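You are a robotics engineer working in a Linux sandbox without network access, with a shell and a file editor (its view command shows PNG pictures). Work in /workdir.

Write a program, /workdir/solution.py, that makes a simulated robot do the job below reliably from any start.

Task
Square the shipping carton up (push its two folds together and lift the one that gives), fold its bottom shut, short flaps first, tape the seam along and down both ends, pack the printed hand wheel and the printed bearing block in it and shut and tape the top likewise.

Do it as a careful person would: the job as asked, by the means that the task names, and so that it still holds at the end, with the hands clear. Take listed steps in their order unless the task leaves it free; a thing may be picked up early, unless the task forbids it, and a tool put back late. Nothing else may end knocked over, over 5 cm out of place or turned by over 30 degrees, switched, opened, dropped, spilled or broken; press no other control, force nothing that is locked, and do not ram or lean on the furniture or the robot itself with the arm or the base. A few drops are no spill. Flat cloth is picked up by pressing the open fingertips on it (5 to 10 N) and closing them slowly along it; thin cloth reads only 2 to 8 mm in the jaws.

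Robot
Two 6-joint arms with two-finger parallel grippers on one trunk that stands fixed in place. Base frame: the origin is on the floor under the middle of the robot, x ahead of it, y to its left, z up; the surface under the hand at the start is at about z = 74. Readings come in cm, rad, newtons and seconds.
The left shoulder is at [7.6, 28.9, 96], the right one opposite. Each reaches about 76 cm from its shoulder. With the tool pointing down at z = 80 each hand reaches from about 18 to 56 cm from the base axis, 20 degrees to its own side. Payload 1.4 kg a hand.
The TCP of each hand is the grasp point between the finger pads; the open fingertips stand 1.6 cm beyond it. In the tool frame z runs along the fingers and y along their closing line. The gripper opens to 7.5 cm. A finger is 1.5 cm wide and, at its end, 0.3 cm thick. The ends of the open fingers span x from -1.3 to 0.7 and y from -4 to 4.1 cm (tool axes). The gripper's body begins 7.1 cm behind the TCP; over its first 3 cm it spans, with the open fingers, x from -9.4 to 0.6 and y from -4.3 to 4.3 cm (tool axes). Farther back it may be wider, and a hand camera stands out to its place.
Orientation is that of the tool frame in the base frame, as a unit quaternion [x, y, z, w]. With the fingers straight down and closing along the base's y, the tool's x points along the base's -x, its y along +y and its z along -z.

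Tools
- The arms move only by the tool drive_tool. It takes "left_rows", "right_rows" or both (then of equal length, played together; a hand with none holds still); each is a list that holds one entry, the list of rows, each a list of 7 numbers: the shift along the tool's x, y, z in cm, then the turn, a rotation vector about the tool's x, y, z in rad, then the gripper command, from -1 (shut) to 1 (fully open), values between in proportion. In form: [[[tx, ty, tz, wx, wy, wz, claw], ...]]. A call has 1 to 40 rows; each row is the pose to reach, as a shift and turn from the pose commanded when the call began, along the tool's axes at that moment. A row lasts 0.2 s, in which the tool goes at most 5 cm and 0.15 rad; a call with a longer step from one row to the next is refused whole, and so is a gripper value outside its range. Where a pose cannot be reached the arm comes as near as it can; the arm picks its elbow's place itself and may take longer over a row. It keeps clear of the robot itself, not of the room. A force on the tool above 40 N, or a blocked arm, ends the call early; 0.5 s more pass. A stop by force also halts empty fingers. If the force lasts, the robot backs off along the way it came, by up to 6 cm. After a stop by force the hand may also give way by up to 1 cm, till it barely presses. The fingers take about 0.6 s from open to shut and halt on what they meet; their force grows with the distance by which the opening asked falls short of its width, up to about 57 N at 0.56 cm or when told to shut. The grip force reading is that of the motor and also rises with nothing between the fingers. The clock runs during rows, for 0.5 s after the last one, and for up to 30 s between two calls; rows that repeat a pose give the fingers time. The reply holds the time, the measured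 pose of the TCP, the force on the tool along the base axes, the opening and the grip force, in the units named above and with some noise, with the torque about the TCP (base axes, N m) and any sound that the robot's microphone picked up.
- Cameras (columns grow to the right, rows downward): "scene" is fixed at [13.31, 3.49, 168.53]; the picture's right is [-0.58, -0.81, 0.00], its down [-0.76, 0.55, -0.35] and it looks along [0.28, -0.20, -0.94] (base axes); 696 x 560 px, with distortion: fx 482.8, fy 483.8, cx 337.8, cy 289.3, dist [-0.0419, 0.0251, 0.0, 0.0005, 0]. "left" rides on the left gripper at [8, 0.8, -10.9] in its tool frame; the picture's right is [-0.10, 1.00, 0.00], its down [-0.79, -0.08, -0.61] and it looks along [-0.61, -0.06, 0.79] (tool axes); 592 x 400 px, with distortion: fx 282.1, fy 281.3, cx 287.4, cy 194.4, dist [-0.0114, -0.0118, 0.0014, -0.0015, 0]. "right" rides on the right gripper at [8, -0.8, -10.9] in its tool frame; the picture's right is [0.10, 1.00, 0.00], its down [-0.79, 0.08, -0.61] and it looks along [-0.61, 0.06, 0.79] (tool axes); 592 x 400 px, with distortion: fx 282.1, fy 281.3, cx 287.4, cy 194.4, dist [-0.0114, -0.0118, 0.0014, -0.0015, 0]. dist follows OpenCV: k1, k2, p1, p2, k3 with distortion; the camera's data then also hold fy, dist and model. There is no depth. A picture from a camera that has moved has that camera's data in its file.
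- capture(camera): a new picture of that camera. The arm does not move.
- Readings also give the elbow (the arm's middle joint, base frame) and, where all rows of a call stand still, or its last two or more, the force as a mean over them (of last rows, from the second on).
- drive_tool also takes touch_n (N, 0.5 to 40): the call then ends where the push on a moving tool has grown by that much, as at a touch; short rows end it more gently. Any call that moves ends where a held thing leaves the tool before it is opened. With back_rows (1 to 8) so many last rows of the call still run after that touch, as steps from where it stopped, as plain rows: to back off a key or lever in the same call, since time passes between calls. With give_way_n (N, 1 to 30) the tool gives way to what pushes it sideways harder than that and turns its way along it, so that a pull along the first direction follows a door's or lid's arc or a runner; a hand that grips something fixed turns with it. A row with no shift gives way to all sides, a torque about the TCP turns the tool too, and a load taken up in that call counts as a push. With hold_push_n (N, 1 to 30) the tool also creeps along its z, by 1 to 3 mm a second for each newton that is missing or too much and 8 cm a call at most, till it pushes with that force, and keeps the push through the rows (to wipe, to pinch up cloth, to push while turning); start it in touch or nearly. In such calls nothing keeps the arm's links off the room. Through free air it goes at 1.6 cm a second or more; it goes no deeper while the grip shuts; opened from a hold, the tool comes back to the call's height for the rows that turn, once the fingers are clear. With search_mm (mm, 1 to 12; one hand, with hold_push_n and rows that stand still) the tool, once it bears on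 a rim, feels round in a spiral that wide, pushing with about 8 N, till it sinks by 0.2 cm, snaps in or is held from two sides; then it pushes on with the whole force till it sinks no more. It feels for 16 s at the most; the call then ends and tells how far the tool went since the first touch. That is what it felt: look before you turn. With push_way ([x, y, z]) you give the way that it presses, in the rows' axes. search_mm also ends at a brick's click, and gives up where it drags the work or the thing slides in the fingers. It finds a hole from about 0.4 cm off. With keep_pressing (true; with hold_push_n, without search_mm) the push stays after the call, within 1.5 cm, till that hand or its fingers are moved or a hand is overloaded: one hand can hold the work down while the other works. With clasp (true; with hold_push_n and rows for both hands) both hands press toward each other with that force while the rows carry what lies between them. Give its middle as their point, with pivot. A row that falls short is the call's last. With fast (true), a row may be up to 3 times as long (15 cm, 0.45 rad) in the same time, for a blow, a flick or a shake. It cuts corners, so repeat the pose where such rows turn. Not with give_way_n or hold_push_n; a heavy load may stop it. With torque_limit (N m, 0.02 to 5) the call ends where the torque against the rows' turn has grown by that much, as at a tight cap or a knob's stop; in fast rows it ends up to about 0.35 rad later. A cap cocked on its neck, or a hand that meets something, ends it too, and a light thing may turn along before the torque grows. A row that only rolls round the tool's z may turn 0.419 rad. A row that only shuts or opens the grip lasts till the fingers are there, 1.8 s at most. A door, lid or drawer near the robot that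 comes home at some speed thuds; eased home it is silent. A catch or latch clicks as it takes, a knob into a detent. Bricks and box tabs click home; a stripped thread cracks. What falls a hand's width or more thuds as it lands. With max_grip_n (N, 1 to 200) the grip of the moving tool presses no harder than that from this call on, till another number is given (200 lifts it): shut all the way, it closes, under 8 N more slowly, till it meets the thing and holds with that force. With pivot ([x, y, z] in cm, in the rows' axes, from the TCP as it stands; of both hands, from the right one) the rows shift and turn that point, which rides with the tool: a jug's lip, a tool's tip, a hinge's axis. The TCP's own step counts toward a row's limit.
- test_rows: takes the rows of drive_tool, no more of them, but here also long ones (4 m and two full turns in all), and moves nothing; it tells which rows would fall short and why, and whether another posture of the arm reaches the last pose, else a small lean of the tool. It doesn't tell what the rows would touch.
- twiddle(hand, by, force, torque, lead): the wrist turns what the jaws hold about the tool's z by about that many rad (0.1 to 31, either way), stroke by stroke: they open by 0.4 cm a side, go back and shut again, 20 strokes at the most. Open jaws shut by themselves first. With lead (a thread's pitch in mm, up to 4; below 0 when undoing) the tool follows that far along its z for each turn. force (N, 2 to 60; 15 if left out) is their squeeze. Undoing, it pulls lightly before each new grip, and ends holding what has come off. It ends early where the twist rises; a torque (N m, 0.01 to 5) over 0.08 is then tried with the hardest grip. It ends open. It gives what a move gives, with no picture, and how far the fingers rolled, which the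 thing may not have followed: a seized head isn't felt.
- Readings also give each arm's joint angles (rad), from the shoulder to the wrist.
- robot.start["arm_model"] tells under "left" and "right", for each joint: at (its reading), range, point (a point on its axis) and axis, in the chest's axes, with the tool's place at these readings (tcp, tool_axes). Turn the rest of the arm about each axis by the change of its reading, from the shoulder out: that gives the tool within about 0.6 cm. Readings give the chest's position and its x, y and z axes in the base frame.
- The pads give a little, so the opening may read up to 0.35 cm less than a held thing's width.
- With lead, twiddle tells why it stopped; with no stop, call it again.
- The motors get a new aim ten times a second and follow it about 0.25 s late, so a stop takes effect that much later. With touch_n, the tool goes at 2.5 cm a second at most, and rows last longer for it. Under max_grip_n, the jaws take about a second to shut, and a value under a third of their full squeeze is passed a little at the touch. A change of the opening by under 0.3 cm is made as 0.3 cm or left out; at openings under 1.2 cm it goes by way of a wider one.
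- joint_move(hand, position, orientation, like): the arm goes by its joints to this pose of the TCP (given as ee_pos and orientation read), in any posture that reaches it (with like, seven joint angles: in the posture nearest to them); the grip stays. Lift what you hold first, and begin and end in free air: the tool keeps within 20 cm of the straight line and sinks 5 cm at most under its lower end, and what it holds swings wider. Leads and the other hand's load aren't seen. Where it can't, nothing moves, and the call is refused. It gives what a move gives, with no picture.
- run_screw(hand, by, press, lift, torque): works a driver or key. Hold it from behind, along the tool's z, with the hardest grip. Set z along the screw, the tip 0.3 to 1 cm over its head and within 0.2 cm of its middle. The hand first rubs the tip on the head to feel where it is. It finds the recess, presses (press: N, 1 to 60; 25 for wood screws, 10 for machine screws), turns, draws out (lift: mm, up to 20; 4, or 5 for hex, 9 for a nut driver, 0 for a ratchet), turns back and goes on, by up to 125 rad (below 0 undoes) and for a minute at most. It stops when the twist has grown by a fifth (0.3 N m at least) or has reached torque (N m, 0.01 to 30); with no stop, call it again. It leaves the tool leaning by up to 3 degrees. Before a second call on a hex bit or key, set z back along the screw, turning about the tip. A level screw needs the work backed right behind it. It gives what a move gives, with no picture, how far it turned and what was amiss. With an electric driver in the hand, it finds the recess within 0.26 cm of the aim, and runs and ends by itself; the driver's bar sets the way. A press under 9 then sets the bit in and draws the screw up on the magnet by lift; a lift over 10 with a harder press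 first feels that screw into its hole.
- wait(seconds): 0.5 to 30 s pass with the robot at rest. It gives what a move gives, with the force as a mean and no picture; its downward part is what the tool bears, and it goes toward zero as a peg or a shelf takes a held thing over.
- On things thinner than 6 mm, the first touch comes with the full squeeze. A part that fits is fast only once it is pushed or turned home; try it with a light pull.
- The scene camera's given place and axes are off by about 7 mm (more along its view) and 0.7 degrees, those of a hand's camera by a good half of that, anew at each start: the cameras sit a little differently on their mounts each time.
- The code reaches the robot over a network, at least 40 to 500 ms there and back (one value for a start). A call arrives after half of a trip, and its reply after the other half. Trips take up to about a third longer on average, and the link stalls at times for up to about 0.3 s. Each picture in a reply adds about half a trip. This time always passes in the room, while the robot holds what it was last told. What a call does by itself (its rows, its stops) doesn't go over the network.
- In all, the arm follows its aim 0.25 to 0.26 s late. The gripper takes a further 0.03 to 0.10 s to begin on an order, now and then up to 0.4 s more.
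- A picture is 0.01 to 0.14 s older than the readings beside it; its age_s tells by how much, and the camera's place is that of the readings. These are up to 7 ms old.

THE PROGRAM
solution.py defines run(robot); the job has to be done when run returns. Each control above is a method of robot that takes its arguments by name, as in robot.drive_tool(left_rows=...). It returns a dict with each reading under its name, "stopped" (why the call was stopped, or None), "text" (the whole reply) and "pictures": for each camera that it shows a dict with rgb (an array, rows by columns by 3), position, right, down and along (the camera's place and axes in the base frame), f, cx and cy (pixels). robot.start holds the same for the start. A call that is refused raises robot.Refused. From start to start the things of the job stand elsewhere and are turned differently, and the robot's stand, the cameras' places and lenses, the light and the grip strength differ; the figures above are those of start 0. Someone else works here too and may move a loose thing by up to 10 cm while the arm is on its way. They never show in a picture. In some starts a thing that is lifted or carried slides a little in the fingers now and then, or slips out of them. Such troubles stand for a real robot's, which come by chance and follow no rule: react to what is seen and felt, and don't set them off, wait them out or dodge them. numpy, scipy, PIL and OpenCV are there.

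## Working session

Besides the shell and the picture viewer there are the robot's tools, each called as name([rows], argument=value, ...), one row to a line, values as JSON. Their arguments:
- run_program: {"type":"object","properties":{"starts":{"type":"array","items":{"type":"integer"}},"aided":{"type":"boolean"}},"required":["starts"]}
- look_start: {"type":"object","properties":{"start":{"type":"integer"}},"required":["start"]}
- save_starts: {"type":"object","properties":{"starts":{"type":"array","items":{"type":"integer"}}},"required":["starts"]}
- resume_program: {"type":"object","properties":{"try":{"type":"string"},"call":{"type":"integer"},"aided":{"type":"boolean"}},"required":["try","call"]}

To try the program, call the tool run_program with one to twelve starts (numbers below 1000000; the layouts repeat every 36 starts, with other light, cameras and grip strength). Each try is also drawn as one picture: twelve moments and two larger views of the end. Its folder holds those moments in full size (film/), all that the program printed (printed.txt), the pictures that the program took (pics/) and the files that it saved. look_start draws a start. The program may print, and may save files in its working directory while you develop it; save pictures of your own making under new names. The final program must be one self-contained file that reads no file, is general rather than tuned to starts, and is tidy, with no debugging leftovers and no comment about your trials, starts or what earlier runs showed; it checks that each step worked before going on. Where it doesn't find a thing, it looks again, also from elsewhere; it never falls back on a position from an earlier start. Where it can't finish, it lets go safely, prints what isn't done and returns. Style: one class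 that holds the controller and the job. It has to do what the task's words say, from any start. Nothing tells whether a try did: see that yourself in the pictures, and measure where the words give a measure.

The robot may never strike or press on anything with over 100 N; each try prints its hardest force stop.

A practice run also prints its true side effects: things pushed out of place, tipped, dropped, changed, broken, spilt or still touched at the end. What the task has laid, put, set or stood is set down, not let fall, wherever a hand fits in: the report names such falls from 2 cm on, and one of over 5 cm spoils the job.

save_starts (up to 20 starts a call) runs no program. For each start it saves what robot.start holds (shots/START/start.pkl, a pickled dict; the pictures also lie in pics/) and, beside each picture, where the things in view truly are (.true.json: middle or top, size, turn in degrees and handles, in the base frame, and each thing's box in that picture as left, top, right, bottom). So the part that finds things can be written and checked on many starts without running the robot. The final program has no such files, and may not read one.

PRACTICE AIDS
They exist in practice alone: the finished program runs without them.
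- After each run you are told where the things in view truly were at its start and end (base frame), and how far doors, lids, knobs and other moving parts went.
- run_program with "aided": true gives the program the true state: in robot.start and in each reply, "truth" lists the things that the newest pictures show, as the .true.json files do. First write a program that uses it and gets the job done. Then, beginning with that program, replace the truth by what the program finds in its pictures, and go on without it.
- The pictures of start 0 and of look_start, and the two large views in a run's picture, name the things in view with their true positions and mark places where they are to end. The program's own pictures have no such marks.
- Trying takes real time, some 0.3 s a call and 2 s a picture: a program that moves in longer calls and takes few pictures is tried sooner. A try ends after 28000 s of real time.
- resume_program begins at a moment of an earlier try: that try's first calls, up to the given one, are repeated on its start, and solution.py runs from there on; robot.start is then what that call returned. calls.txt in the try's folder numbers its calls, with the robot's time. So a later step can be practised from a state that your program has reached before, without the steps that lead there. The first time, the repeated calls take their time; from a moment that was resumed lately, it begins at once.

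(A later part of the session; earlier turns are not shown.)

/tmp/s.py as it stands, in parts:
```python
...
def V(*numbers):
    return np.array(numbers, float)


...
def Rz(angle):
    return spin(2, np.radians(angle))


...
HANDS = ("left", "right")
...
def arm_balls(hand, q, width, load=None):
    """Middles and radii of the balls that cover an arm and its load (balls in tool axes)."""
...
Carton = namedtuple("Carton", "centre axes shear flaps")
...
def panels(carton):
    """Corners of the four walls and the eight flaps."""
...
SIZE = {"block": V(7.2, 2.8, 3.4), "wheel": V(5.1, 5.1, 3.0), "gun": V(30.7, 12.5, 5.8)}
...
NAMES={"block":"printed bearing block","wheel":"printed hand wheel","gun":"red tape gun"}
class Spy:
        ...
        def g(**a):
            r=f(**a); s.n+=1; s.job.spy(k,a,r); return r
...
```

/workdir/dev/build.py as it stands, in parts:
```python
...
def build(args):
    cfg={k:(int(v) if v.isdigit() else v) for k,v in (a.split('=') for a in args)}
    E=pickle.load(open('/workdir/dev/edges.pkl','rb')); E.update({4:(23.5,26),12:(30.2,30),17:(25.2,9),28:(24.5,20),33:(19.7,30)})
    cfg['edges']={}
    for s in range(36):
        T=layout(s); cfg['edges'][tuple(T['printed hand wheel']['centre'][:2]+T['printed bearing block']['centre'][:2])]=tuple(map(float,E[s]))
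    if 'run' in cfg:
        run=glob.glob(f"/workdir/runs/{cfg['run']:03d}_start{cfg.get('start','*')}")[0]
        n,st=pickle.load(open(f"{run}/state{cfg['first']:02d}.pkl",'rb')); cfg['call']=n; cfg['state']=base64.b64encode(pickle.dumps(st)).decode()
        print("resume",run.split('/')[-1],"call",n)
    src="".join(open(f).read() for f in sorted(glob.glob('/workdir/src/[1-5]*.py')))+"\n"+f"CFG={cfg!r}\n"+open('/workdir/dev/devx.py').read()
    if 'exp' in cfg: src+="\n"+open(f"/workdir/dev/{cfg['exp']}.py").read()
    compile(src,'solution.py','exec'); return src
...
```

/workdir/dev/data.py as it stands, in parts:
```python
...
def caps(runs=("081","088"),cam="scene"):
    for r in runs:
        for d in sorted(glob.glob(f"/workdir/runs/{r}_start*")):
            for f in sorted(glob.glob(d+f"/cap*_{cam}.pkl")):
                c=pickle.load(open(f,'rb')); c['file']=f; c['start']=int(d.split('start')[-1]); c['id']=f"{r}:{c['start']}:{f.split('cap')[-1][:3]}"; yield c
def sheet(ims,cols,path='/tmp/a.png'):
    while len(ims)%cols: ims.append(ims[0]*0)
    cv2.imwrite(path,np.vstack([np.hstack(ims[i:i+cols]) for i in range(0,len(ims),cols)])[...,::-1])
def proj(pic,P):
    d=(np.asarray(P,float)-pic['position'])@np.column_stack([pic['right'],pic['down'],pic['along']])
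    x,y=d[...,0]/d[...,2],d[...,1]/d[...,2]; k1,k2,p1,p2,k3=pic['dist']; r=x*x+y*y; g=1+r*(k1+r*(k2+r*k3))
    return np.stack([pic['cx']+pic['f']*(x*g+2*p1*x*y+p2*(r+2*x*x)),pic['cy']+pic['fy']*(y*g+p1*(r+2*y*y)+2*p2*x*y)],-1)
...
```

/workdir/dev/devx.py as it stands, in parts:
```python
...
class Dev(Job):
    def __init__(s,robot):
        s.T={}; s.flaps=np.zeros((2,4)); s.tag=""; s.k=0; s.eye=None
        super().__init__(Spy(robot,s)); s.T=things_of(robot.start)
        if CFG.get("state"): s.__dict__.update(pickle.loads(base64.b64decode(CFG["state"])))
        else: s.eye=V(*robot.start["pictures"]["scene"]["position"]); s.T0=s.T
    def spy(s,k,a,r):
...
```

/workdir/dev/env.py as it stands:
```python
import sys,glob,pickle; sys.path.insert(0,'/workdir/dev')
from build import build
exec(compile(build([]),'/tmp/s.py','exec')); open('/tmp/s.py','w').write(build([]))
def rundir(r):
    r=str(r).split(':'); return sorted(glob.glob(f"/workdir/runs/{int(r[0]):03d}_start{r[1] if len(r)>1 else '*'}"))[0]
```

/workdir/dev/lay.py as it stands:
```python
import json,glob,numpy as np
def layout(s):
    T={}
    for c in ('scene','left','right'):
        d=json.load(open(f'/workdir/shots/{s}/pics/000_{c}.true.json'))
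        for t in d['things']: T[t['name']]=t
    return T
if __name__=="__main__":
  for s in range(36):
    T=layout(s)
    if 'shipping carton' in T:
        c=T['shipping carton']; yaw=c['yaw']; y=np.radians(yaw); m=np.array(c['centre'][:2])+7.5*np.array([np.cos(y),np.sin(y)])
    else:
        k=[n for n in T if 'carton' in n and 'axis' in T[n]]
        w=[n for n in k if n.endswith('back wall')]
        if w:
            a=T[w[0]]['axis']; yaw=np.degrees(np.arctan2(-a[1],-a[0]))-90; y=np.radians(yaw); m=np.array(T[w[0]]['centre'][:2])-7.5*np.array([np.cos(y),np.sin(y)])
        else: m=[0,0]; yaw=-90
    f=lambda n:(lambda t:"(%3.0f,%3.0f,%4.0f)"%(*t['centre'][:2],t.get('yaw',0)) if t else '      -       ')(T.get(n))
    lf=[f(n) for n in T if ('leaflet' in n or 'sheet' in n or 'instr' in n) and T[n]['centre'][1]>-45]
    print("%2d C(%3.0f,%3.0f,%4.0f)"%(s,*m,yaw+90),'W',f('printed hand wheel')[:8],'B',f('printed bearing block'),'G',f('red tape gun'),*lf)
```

View /tmp/a.png

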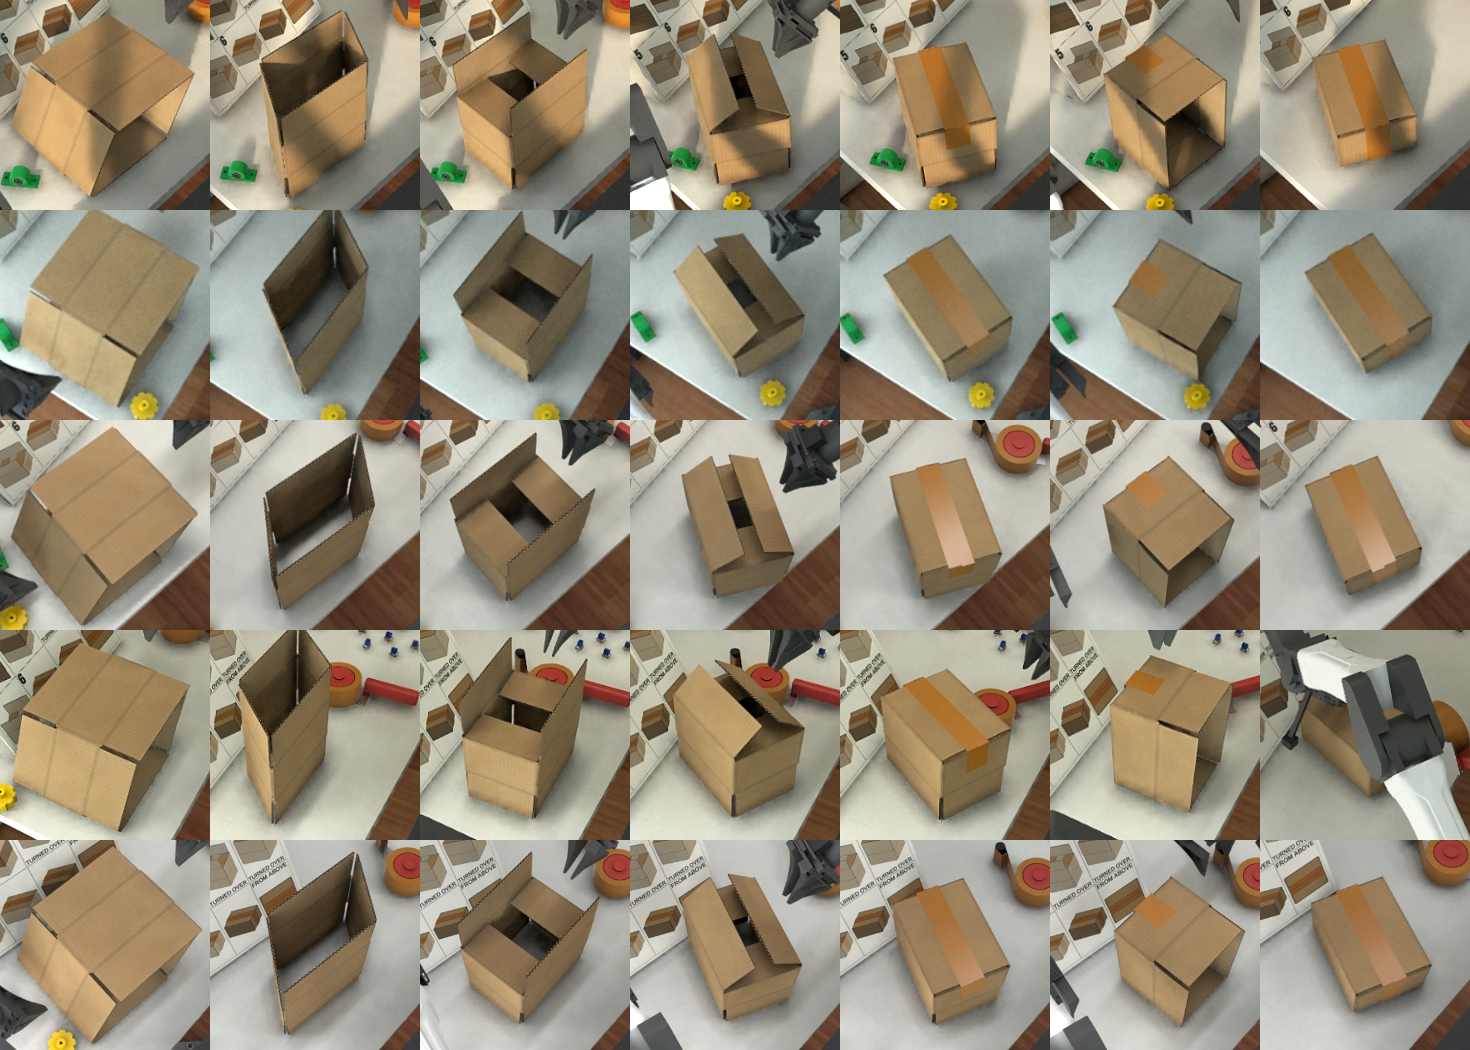

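```bash
cd /workdir && cat >> dev/data.py <<'EOF'
def truec(c):
    if not c['true']: return None
    t=Carton(*c['true']); return t._replace(flaps=np.where(np.isnan(t.flaps),c['flaps'],t.flaps))
def start_pics(rng=range(36)):
    for s in rng:
        S=pickle.load(open(f'/workdir/shots/{s}/start.pkl','rb')); yield s,S
EOF
cat > /tmp/t2.py <<'EOF'
exec(open('/workdir/dev/data.py').read())
from lay import layout
def tints(pic):
    L=np.log(cv2.GaussianBlur(pic['rgb'].astype('f4'),(0,0),.7)+4); r,y,b=L[...,0]-L[...,1],L[...,1]-L[...,2],L[...,1]
    m=(abs(r)+abs(y)<.4)&(b>np.median(b))&(L.max(-1)<5.5)
    return r-np.median(r[m]),y-np.median(y[m]),b-np.median(b[m])
E=pickle.load(open('dev/edges.pkl','rb'))
def samp(pic,T,P):
    uv=proj(pic,P).round().astype(int); ok=(uv>=0).all(1)&(uv<pic['rgb'].shape[1::-1]).all(1); uv=uv[ok]; return np.stack([t[uv[:,1],uv[:,0]] for t in T],1)
img=np.full((620,1400,3),255,'u1'); rng=np.random.default_rng(0)
def plot(A,col,n=60):
    if not len(A): return
    for r,y,b in A[rng.integers(0,len(A),n)]:
        cv2.circle(img,(int(200+r*450),int(500-y*330)),1,col,-1); cv2.circle(img,(int(1250+b*200),int(500-(r+y)*250)),1,col,-1)
def grid(c,h,z,yaw=0): return np.c_[(rng.uniform(-1,1,(300,2))*h)@Rz(yaw)[:2,:2].T+c[:2],np.full(300,z)]
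for s,S in start_pics():
    pic=S['pictures']['scene']; T=tints(pic); L=layout(s); e,sd=E[s]
    plot(samp(pic,T,grid(V(50,-10),V(14,18),74)),(150,150,150),100)
    plot(samp(pic,T,grid(V(25,sd+18),V(20,12),74)),(0,0,255))
    for n,h,z,col in (('printed hand wheel',(1.5,1.5),76,(200,200,0)),('printed bearing block',(2,.6),76,(0,160,0))):
        plot(samp(pic,T,grid(V(*L[n]['centre']),h,z,L[n]['yaw'])),col,20)
    if 'red tape gun' in L: g=L['red tape gun']; plot(samp(pic,T,grid(V(*g['centre'])+Rz(g['yaw'])@V(-3,0,0),(11,2.5),78,g['yaw'])),(255,0,0),50)
for c in caps():
    t=truec(c)
    if t is None or c['k'] in (0,) or rng.random()>.5: continue
    pic=c['pic']; T=tints(pic); m=np.zeros(pic['rgb'].shape[:2],'u1')
    for q in panels(t): cv2.fillConvexPoly(m,proj(pic,q).round().astype('i4'),1)
    m=cv2.erode(m,np.ones((15,15)))>0
    for h in HANDS:
        B,R=arm_balls(h,c['q'][h],7)
        for u,b,r in zip(proj(pic,B),B,R): 
            k=np.zeros(m.shape,'u1'); cv2.circle(k,tuple(u.astype(int)),int((r+2)*pic['f']/max((b-pic['position'])@pic['along'],5)),1,-1); m&=k==0
    plot(np.stack([x[m] for x in T],1),(0,0,0),25)
for v in np.arange(-.4,1.3,.2): cv2.putText(img,f"{v:.1f}",(int(190+v*450),615),0,.4,0); cv2.putText(img,f"{v:.1f}",(0,int(504-v*330)),0,.4,0); cv2.putText(img,f"{v:.1f}",(1370,int(504-v*250)),0,.4,0)
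for v in (-2,-1,0): cv2.putText(img,f"{v}",(int(1245+v*200),615),0,.4,0)
sheet([img],1)
EOF
python3 /tmp/t2.py
```

```text
Traceback (most recent call last):
  File "/tmp/t2.py", line 32, in <module>
    k=np.zeros(m.shape,'u1'); cv2.circle(k,tuple(u.astype(int)),int((r+2)*pic['f']/max((b-pic['position'])@pic['along'],5)),1,-1); m&=k==0
                              ~~~~~~~~~~^^^^^^^^^^^^^^^^^^^^^^^^^^^^^^^^^^^^^^^^^^^^^^^^^^^^^^^^^^^^^^^^^^^^^^^^^^^^^^^^^^^^^^^^^
cv2.error: OpenCV(4.12.0) :-1: error: (-5:Bad argument) in function 'circle'
> Overload resolution failed:
>  - Can't parse 'center'. Sequence item with index 0 has a wrong type
>  - Can't parse 'center'. Sequence item with index 0 has a wrong type
```

View /tmp/a.png

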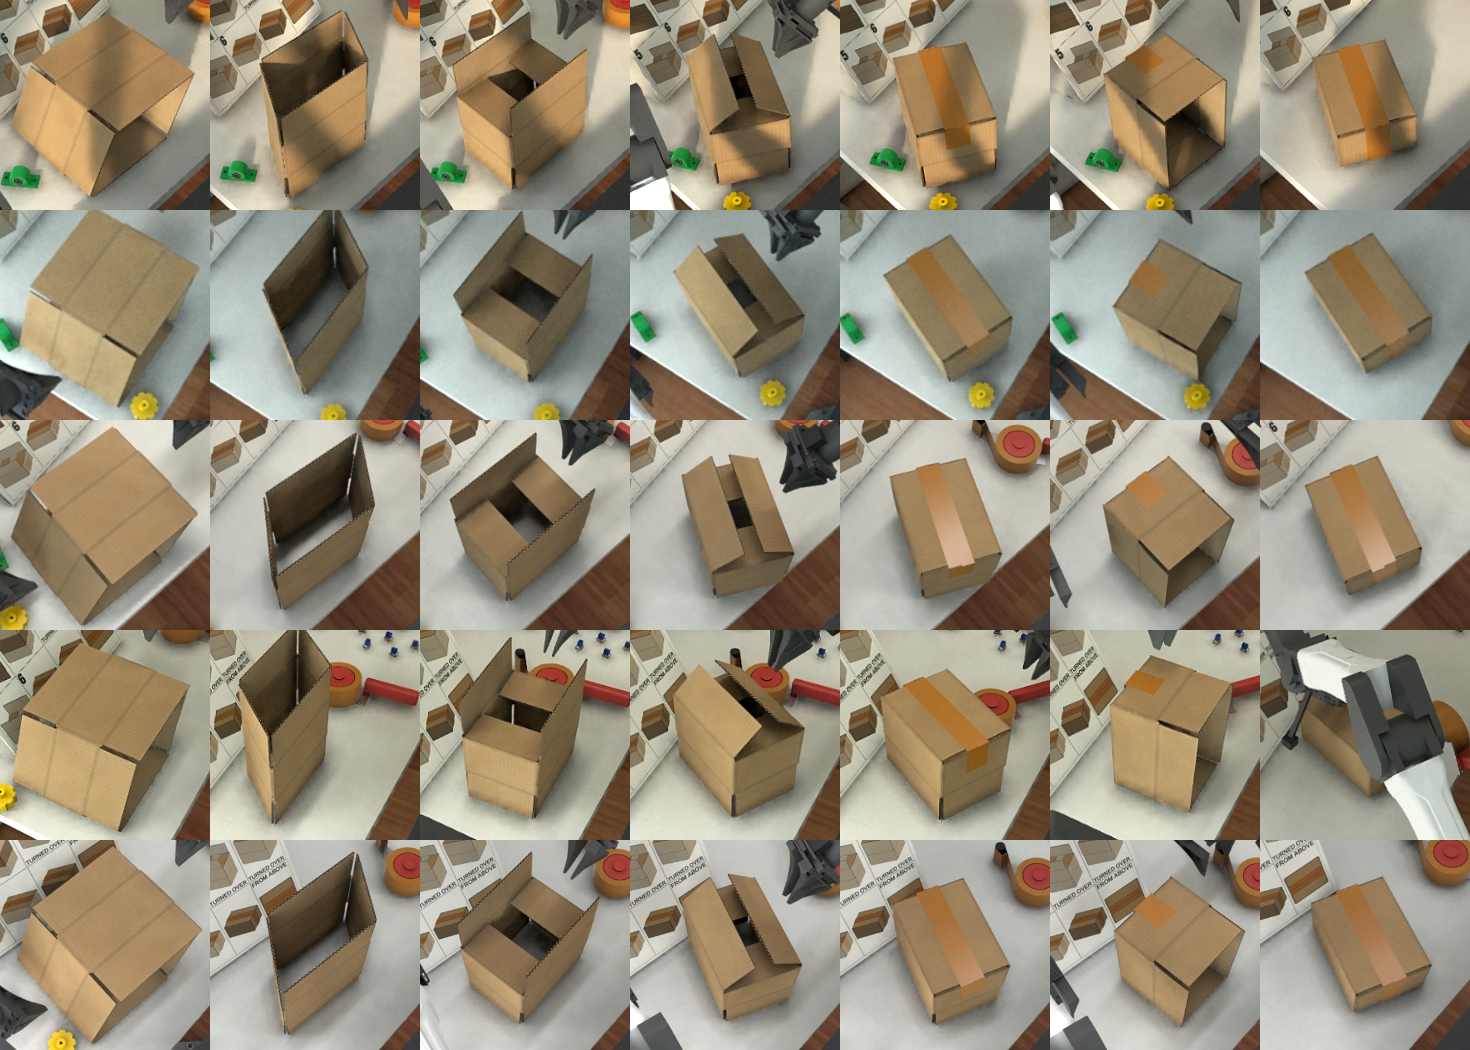

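```bash
cd /workdir && sed -i 's/tuple(u.astype(int))/tuple(map(int,np.clip(u,-5000,5000)))/' /tmp/t2.py && python3 /tmp/t2.py && echo ok
```

```text
ok
```

View /tmp/a.png

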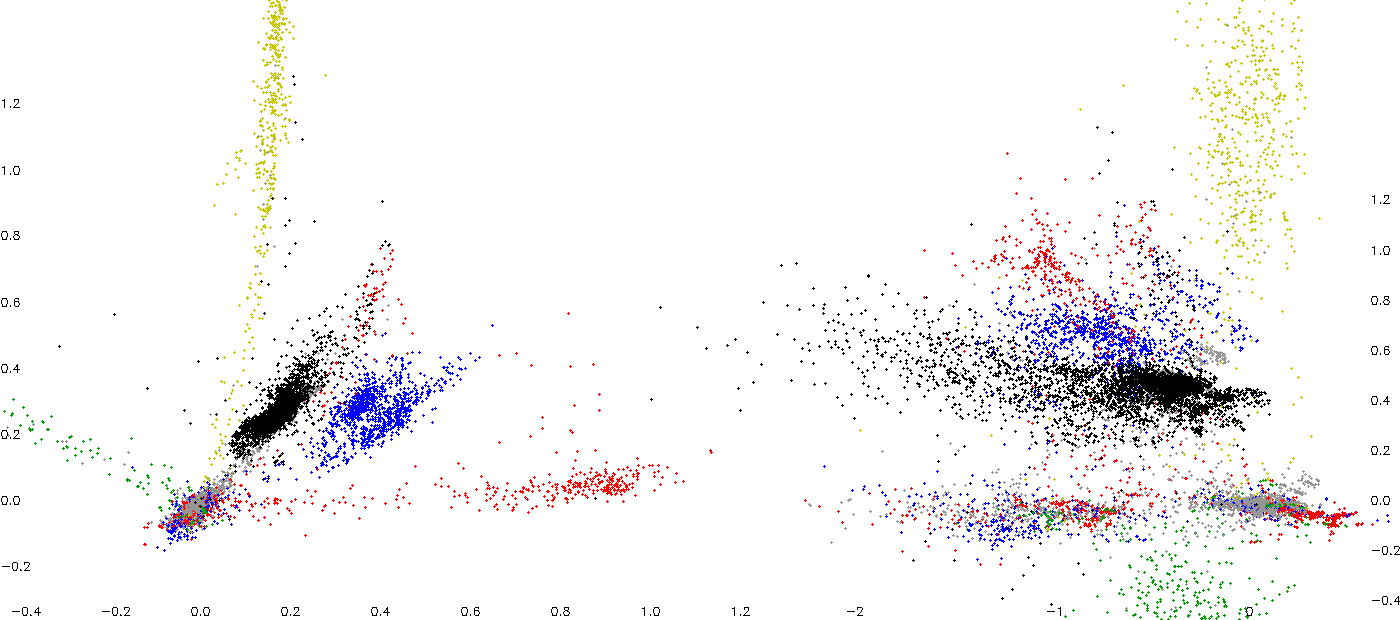

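```bash
cd /workdir && cat > /tmp/t2.py <<'EOF'
exec(open('/workdir/dev/data.py').read())
by={'gun':[],'wheel':[],'block':[]}
for cam in HANDS:
  for c in caps(cam=cam):
    if c['k']==0: continue
    p=c['read'][cam][0]
    n=min(c['things'],key=lambda n:np.linalg.norm(c['things'][n][0]-p)-(8 if n=='gun' else 0)); by[n].append(c)
print({k:len(v) for k,v in by.items()})
ims=[]
for n,idx in (('gun',(0,1,5)),('block',(0,4,9)),('wheel',(0,5,8))):
    for i in idx:
        c=by[n][i]; im=c['pic']['rgb'].copy(); t=c['truth'].get(NAMES[n])
        if t:
            P=V(*t['centre'])+np.array(list(product((-.5,.5),repeat=3)))*SIZE[n]@Rz(t['yaw']).T; u=np.clip(proj(c['pic'],P),-3000,3000).astype(int)
            for a in range(8):
                for b in (1,2,4):
                    if not a&b: cv2.line(im,tuple(map(int,u[a])),tuple(map(int,u[a|b])),(0,255,255),1)
        ims.append(cv2.resize(im,(444,300),interpolation=cv2.INTER_AREA))
sheet(ims,3)
EOF
python3 /tmp/t2.py
```

```text
{'gun': 31, 'wheel': 20, 'block': 20}
```

View /tmp/a.png

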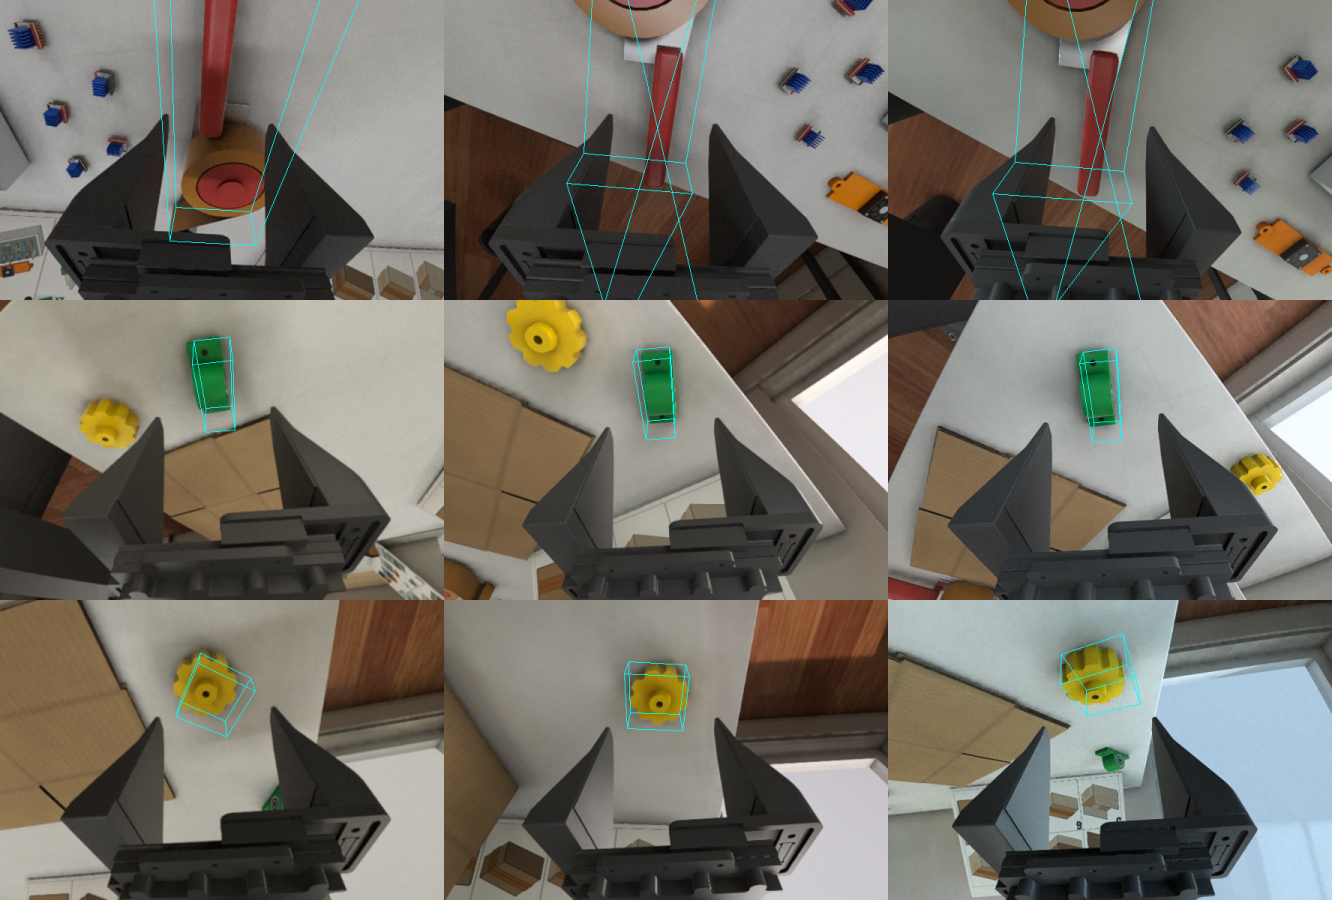

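```bash
cd /workdir && ls && wc -l src/* dev/*.py && cat src/1_geo.py
```

```text
__pycache__
dev
pics
runs
shots
solution.py
src
start0
   250 src/1_geo.py
   194 src/2_ctrl.py
    54 src/3_see.py
   567 src/4_steps.py
   262 src/5_tape.py
   260 dev/base.py
    18 dev/build.py
    14 dev/cp.py
    23 dev/data.py
   162 dev/devx.py
    26 dev/dry.py
    92 dev/dry2.py
     8 dev/e1.py
    13 dev/e10.py
    22 dev/e11.py
    25 dev/e12.py
    23 dev/e13.py
    15 dev/e14.py
    30 dev/e15.py
    22 dev/e16.py
    33 dev/e17.py
    13 dev/e18.py
    32 dev/e19.py
    23 dev/e2.py
    27 dev/e20.py
    16 dev/e21.py
     9 dev/e2b.py
    17 dev/e2c.py
    18 dev/e2d.py
    21 dev/e3.py
    14 dev/e3b.py
    21 dev/e3c.py
    13 dev/e4.py
    22 dev/e5.py
    18 dev/e6.py
    16 dev/e7.py
    16 dev/e8.py
    15 dev/e9.py
     8 dev/ed.py
    23 dev/edges.py
     5 dev/env.py
     9 dev/film.py
    18 dev/last.py
    21 dev/lay.py
    19 dev/lg.py
    17 dev/mk.py
    11 dev/mont.py
   443 dev/old_steps_lean.py
    29 dev/s1.py
    20 dev/s2.py
    21 dev/s3.py
     9 dev/s4.py
    14 dev/top.py
    27 dev/x1.py
    17 dev/x2.py
  3135 total
"""Squares up a flat shipping carton, shuts and tapes its bottom, packs two printed parts and shuts and tapes the top.

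Lengths are in cm, forces in N, angles in degrees (joint angles in rad). A pose is (position, axes) in the base frame.
"""
import re
from collections import namedtuple
from itertools import product

import cv2
import numpy as np
from scipy.optimize import minimize
from scipy.spatial.transform import Rotation as Rot


def V(*numbers):
    return np.array(numbers, float)


def unit(v):
    return np.asarray(v, float) / np.linalg.norm(v)


def sin(angle):
    return np.sin(np.radians(angle))


def cos(angle):
    return np.cos(np.radians(angle))


def wrap(angle, period=360):
    return (angle + period / 2) % period - period / 2


def heading(angle):
    return V(cos(angle), sin(angle), 0)


def azimuth(v):
    return np.degrees(np.arctan2(v[1], v[0]))


def spin(axis, rad):
    """Rotation matrices about a coordinate axis, one for each angle."""
    i, j = (axis + 1) % 3, (axis + 2) % 3
    R = np.zeros(np.shape(rad) + (3, 3))
    R[..., axis, axis] = 1
    R[..., i, i] = R[..., j, j] = np.cos(rad)
    R[..., j, i] = np.sin(rad)
    R[..., i, j] = -R[..., j, i]
    return R


def Rx(angle):
    return spin(0, np.radians(angle))


def Ry(angle):
    return spin(1, np.radians(angle))


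def Rz(angle):
    return spin(2, np.radians(angle))


def frame(z, x):
    """Axes with this z, and with an x as near to the given one as can be."""
    z = unit(z)
    x = unit(x - z * (z @ x))
    return np.column_stack([x, np.cross(z, x), z])


def leaning(toward, tilt):
    """Fingers that point down and lean toward a level direction, with the camera under them."""
    return frame(toward * sin(tilt) - Z * cos(tilt), -toward)


def between(a, b, share):
    turn = Rot.from_matrix(a[1].T @ b[1]).as_rotvec()
    return a[0] + share * (b[0] - a[0]), a[1] @ Rot.from_rotvec(share * turn).as_matrix()


def apart(a, b):
    """Distance and angle (rad) between two poses."""
    return np.linalg.norm(a[0] - b[0]), np.arccos(np.clip((np.trace(a[1].T @ b[1]) - 1) / 2, -1, 1))


def box_distance(points, box):
    centre, R, half = box
    d = np.abs((points - centre) @ R) - half
    return np.linalg.norm(np.maximum(d, 0), axis=-1) + np.minimum(d.max(-1), 0)


X, Y, Z = np.eye(3)
DOWN = leaning(X, 0)
TABLE = 74.0

# The arms. The left one is the mirror image of the right one.
HANDS = ("left", "right")
SIDE = {"left": 1.0, "right": -1.0}
OTHER = {"left": "right", "right": "left"}
SHOULDER = V(6, -30, 96)
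LOW = V(-2.583, -1.536, 0.035, -1.536, 0.035, -2.059)
HIGH = V(3.019, 2.059, 3.054, 1.536, 3.107, 2.059)
STIFFNESS = V(296, 320, 320, 8.8, 8.8, 8.8)  # N m per rad, from the command to the true joint
FLEX = 0.25  # give that the readings don't show, as a share of that which they show
TIP = V(0, 0, 1.6)
TRUNK = (V(2, 0, 60), np.eye(3), V(15, 45, 29))
POST, POST_RADIUS = V(-6.4, 0), 5.5
# Balls (x, y, z, radius) that cover the upper arm, the forearm, the wrist, the hand and a shut finger.
BALLS = [np.array(balls, float) for balls in (
    [(0, 0, 7, 5), (0, 0, 13, 4.5), (0, 0, 19, 4.5), (0, 0, 26.4, 5.5)],
    [(4, 0, 5, 5), (10, 0, 6, 4), (15, 0, 6, 3.8), (20, 0, 6, 3.8), (24.5, 0, 6, 4.5)],
    [(3.7, 0, 3, 4.2), (7.4, 0, 0, 3.8), (7.4, 0, 6, 3.8)],
    [(-4.4, 0, -13.5, 3.4), (-4.4, 0, -10.3, 3.2), (-8.2, 0, -9, 2), (-1.5, 2.4, -7.5, 2.3), (-1.5, -2.4, -7.5, 2.3),
     (-4.5, 2.6, -7.5, 2.2), (-4.5, -2.6, -7.5, 2.2), (-7.4, 2.4, -7.2, 2.3), (-7.4, -2.4, -7.2, 2.3),
     (0.5, 0, -12.3, 1.5), (3, 0, -12.3, 1.5), (5.5, 0, -12.3, 1.5), (8.4, -0.8, -12.2, 2.2)],
    [(0, 0.2, 0.9, 0.8), (-0.4, 0.4, -0.7, 1.2), (-1.2, 0.7, -2.6, 1.7), (-1.2, 1.1, -5, 1.8), (-3.4, 1.1, -4.4, 1.8),
     (-6.6, 1.1, -5.9, 1.8)])]
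RADII = np.concatenate([balls[:, 3] for balls in BALLS + BALLS[-1:]])
CAMERA_BALL = sum(map(len, BALLS[:4])) - 1


def links(hand, q):
    """Frames of upper arm, forearm, wrist and tool for joint angles of shape (..., 6)."""
    q = np.moveaxis(np.asarray(q, float), -1, 0)
    R0 = spin(2, q[0])
    p1, R1 = SHOULDER + R0 @ V(2, 0, 0), R0 @ spin(1, q[1])
    p2, R2 = p1 + R1 @ V(0, 0, 26.4), R1 @ spin(1, q[2] - np.pi / 2)
    p3, R3 = p2 + R2 @ V(24.5, 0, 6), R2 @ spin(1, q[3])
    R4 = R3 @ spin(2, np.pi / 2 - q[4]) @ spin(0, q[5]) @ Ry(90)
    p4 = p3 + R3 @ V(7.4, 0, 0) + R4 @ V(4.4, 0, 16.63)
    mirror = V(1, -SIDE[hand], 1)
    return [(p * mirror, R * np.outer(mirror, mirror)) for p, R in ((p1, R1), (p2, R2), (p3, R3), (p4, R4))]


def forward(hand, q):
    return links(hand, q)[-1]


def inverse(hand, pose):
    """Joint angles for a pose, and the room (rad) that is left to their limits: below 0 it is out of reach."""
    mirror = V(1, -SIDE[hand], 1)
    p, R = pose[0] * mirror, pose[1] * np.outer(mirror, mirror)
    wrist = p - R @ V(4.4, 0, 16.63) - SHOULDER
    q1 = np.arctan2(wrist[1], wrist[0])
    A = spin(2, -q1) @ R
    yaw = np.arcsin(np.clip(A[1, 2], -1, 1))
    pitch = (np.arctan2(-A[2, 2], A[0, 2]) + np.pi / 2) % (2 * np.pi) - np.pi / 2
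    B = (spin(1, pitch) @ spin(2, yaw)).T @ A
    out, up = np.hypot(*wrist[:2]) - 2 - 7.4 * np.cos(pitch), wrist[2] + 7.4 * np.sin(pitch)
    upper, fore, span = 26.4, np.hypot(24.5, 6), np.hypot(out, up)
    bend = np.arccos(np.clip((span ** 2 - upper ** 2 - fore ** 2) / (2 * upper * fore), -1, 1))
    q2 = np.arctan2(out, up) - np.arctan2(fore * np.sin(bend), upper + fore * np.cos(bend))
    q3 = bend + np.arctan2(6, 24.5)
    q = V(q1, q2, q3, pitch - q2 - q3 + np.pi / 2, np.pi / 2 - yaw, np.arctan2(B[2, 1], B[1, 1]))
    return q, min((q - LOW).min(), (HIGH - q).min(), (upper + fore - span) / 10)


def pushing(hand, pose, *loads):
    """The command under which the soft arm rests at this pose and exerts the loads: (point in tool axes, force)."""
    q = inverse(hand, pose)[0]
    p, R = forward(hand, q + 1e-5 * np.vstack([np.zeros(6), np.eye(6)]))
    for point, force in loads:
        moved = p + R @ point
        q = q + (moved[1:] - moved[0]) @ force * 1e3 / STIFFNESS
    return forward(hand, q)


def touching(hand, place, R, force=(0, 0, 0), tip=TIP):
    """The command that puts the fingertips at a place, pushing with a force."""
    pose = (place - R @ tip, R)
    return pushing(hand, pose, (tip, force)) if np.any(force) and inverse(hand, pose)[1] > -0.1 else pose


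def arm_balls(hand, q, width, load=None):
    """Middles and radii of the balls that cover an arm and its load (balls in tool axes)."""
    mirror = V(1, -SIDE[hand], 1)
    finger = BALLS[4][:, :3] + V(0, width / 2, 0)
    tool = [BALLS[3][:, :3] * mirror, finger, finger * V(1, -1, 1)] + ([] if load is None else [load[:, :3]])
    local = [balls[:, :3] * mirror for balls in BALLS[:3]] + [np.vstack(tool)]
    middles = [p[..., None, :] + points @ np.swapaxes(R, -1, -2) for (p, R), points in zip(links(hand, q), local)]
    return np.concatenate(middles, -2), RADII if load is None else np.r_[RADII, load[:, 3]]


# The carton. Its axes run along the long walls, across them and from bottom to top. Shear is the angle between
# the walls; flaps are the angles of the bottom short, bottom long, top short and top long flaps (90 is shut).
Carton = namedtuple("Carton", "centre axes shear flaps")
LONG, SHORT, WALL, FLAP, BOARD = 10.68, 7.68, 4.8, 7.6, 0.35
CREASE = (19, 26)  # N cm that bend a short flap and a long one
LYING = np.column_stack([Y, Z, X])
BOTTOM_UP = np.column_stack([X, -Y, -Z])


def panels(carton):
    """Corners of the four walls and the eight flaps."""
    across = V(-cos(carton.shear), sin(carton.shear), 0)
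    posts = [LONG * a * X + SHORT * b * across for a, b in ((-1, -1), (1, -1), (1, 1), (-1, 1))]
    flaps = np.broadcast_to(np.reshape(carton.flaps, (2, -1))[:, [1, 0, -1, -2]], (2, 4))
    quads = []
    for k in range(4):
        a, b = posts[k], posts[(k + 1) % 4]
        along, half = unit(b - a), WALL - 0.4 * (k % 2)
        quads.append([a - half * Z, b - half * Z, b + half * Z, a + half * Z])
        for end, angle in zip((-Z, Z), flaps[:, k]):
            c, d = a + 0.3 * along + half * end, b - 0.3 * along + half * end
            out = FLAP * (cos(angle) * end + sin(angle) * np.cross(Z, along))
            quads.append([c, d, d + out, c + out])
    return carton.centre + np.array(quads) @ carton.axes.T


def resting(place, axes, shear, flaps):
    """A carton that rests on the table."""
    carton = Carton(V(place[0], place[1], 0), axes, shear, V(*flaps))
    return carton._replace(centre=carton.centre + Z * (TABLE + BOARD / 2 - panels(carton)[..., 2].min()))


def carton_box(carton):
    local = (panels(carton).reshape(-1, 3) - carton.centre) @ carton.axes
    low, high = local.min(0) - BOARD / 2, local.max(0) + BOARD / 2
    return carton.centre + carton.axes @ (low + high) / 2, carton.axes, (high - low) / 2


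# Loose things lie at a middle and a yaw. The gun's axes run to its nose, to the left of that and up as it lies.
Thing = namedtuple("Thing", "centre yaw")
PARTS = ("block", "wheel")
SIZE = {"block": V(7.2, 2.8, 3.4), "wheel": V(5.1, 5.1, 3.0), "gun": V(30.7, 12.5, 5.8)}
GUN_BALLS = np.array([(3.6, 0.75, 0, 6), (-13, -1.85, 0, 3), (-9, -1.85, 0, 3), (-4.5, -1.85, 0, 3),
                      (10.3, -2.5, 0, 3), (13.6, -4, 1.4, 2.2), (13.6, -4, -1.4, 2.2)])
GUN_GRIP = V(-6.5, -1.85, -0.5)
GUN_HOLD = Ry(-10) @ DOWN @ Rz(180)  # the tool's axes in the gun's while taping
GUN_WEIGHT, GUN_MIDDLE = 4.3, V(1.5, 0, 0)
ROLLER, ROLLER_RADIUS = V(14.15, -5.05, 0), 1.2
REACH = LONG + 2.2  # from the carton's middle to the roller on an end wall
# The roller's outermost places (along, beside and over the seam) and the gun's pitch there.
FAR_WAY = ((7.5, -14, -3, 86), (15, 0, -3, 88), (13, 0, -5.2, 88), (13.5, 0, 3, 86), (7.6, 0, 1.2, 82))
NEAR_WAY = ((-7.7, 0, 1.2, 48), (-14.5, 0, -1, 36), (-13, 0, -5.2, 36))
ASIDE = (0, 0.8, -0.8, 1.5, -1.5)  # where to try beside the seam if the tape doesn't take


def thing_balls(name, thing):
    balls = {"gun": GUN_BALLS, "wheel": np.array([(0, 0, -0.5, 2.8)]),
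             "block": np.array([(-2, 0, -0.5, 2.1), (0, 0, 0, 2), (2, 0, -0.5, 2.1)])}[name]
    return np.column_stack([thing.centre + balls[:, :3] @ Rz(thing.yaw).T, balls[:, 3]])


class Trouble(Exception):
    """A step did not go as it should."""
```

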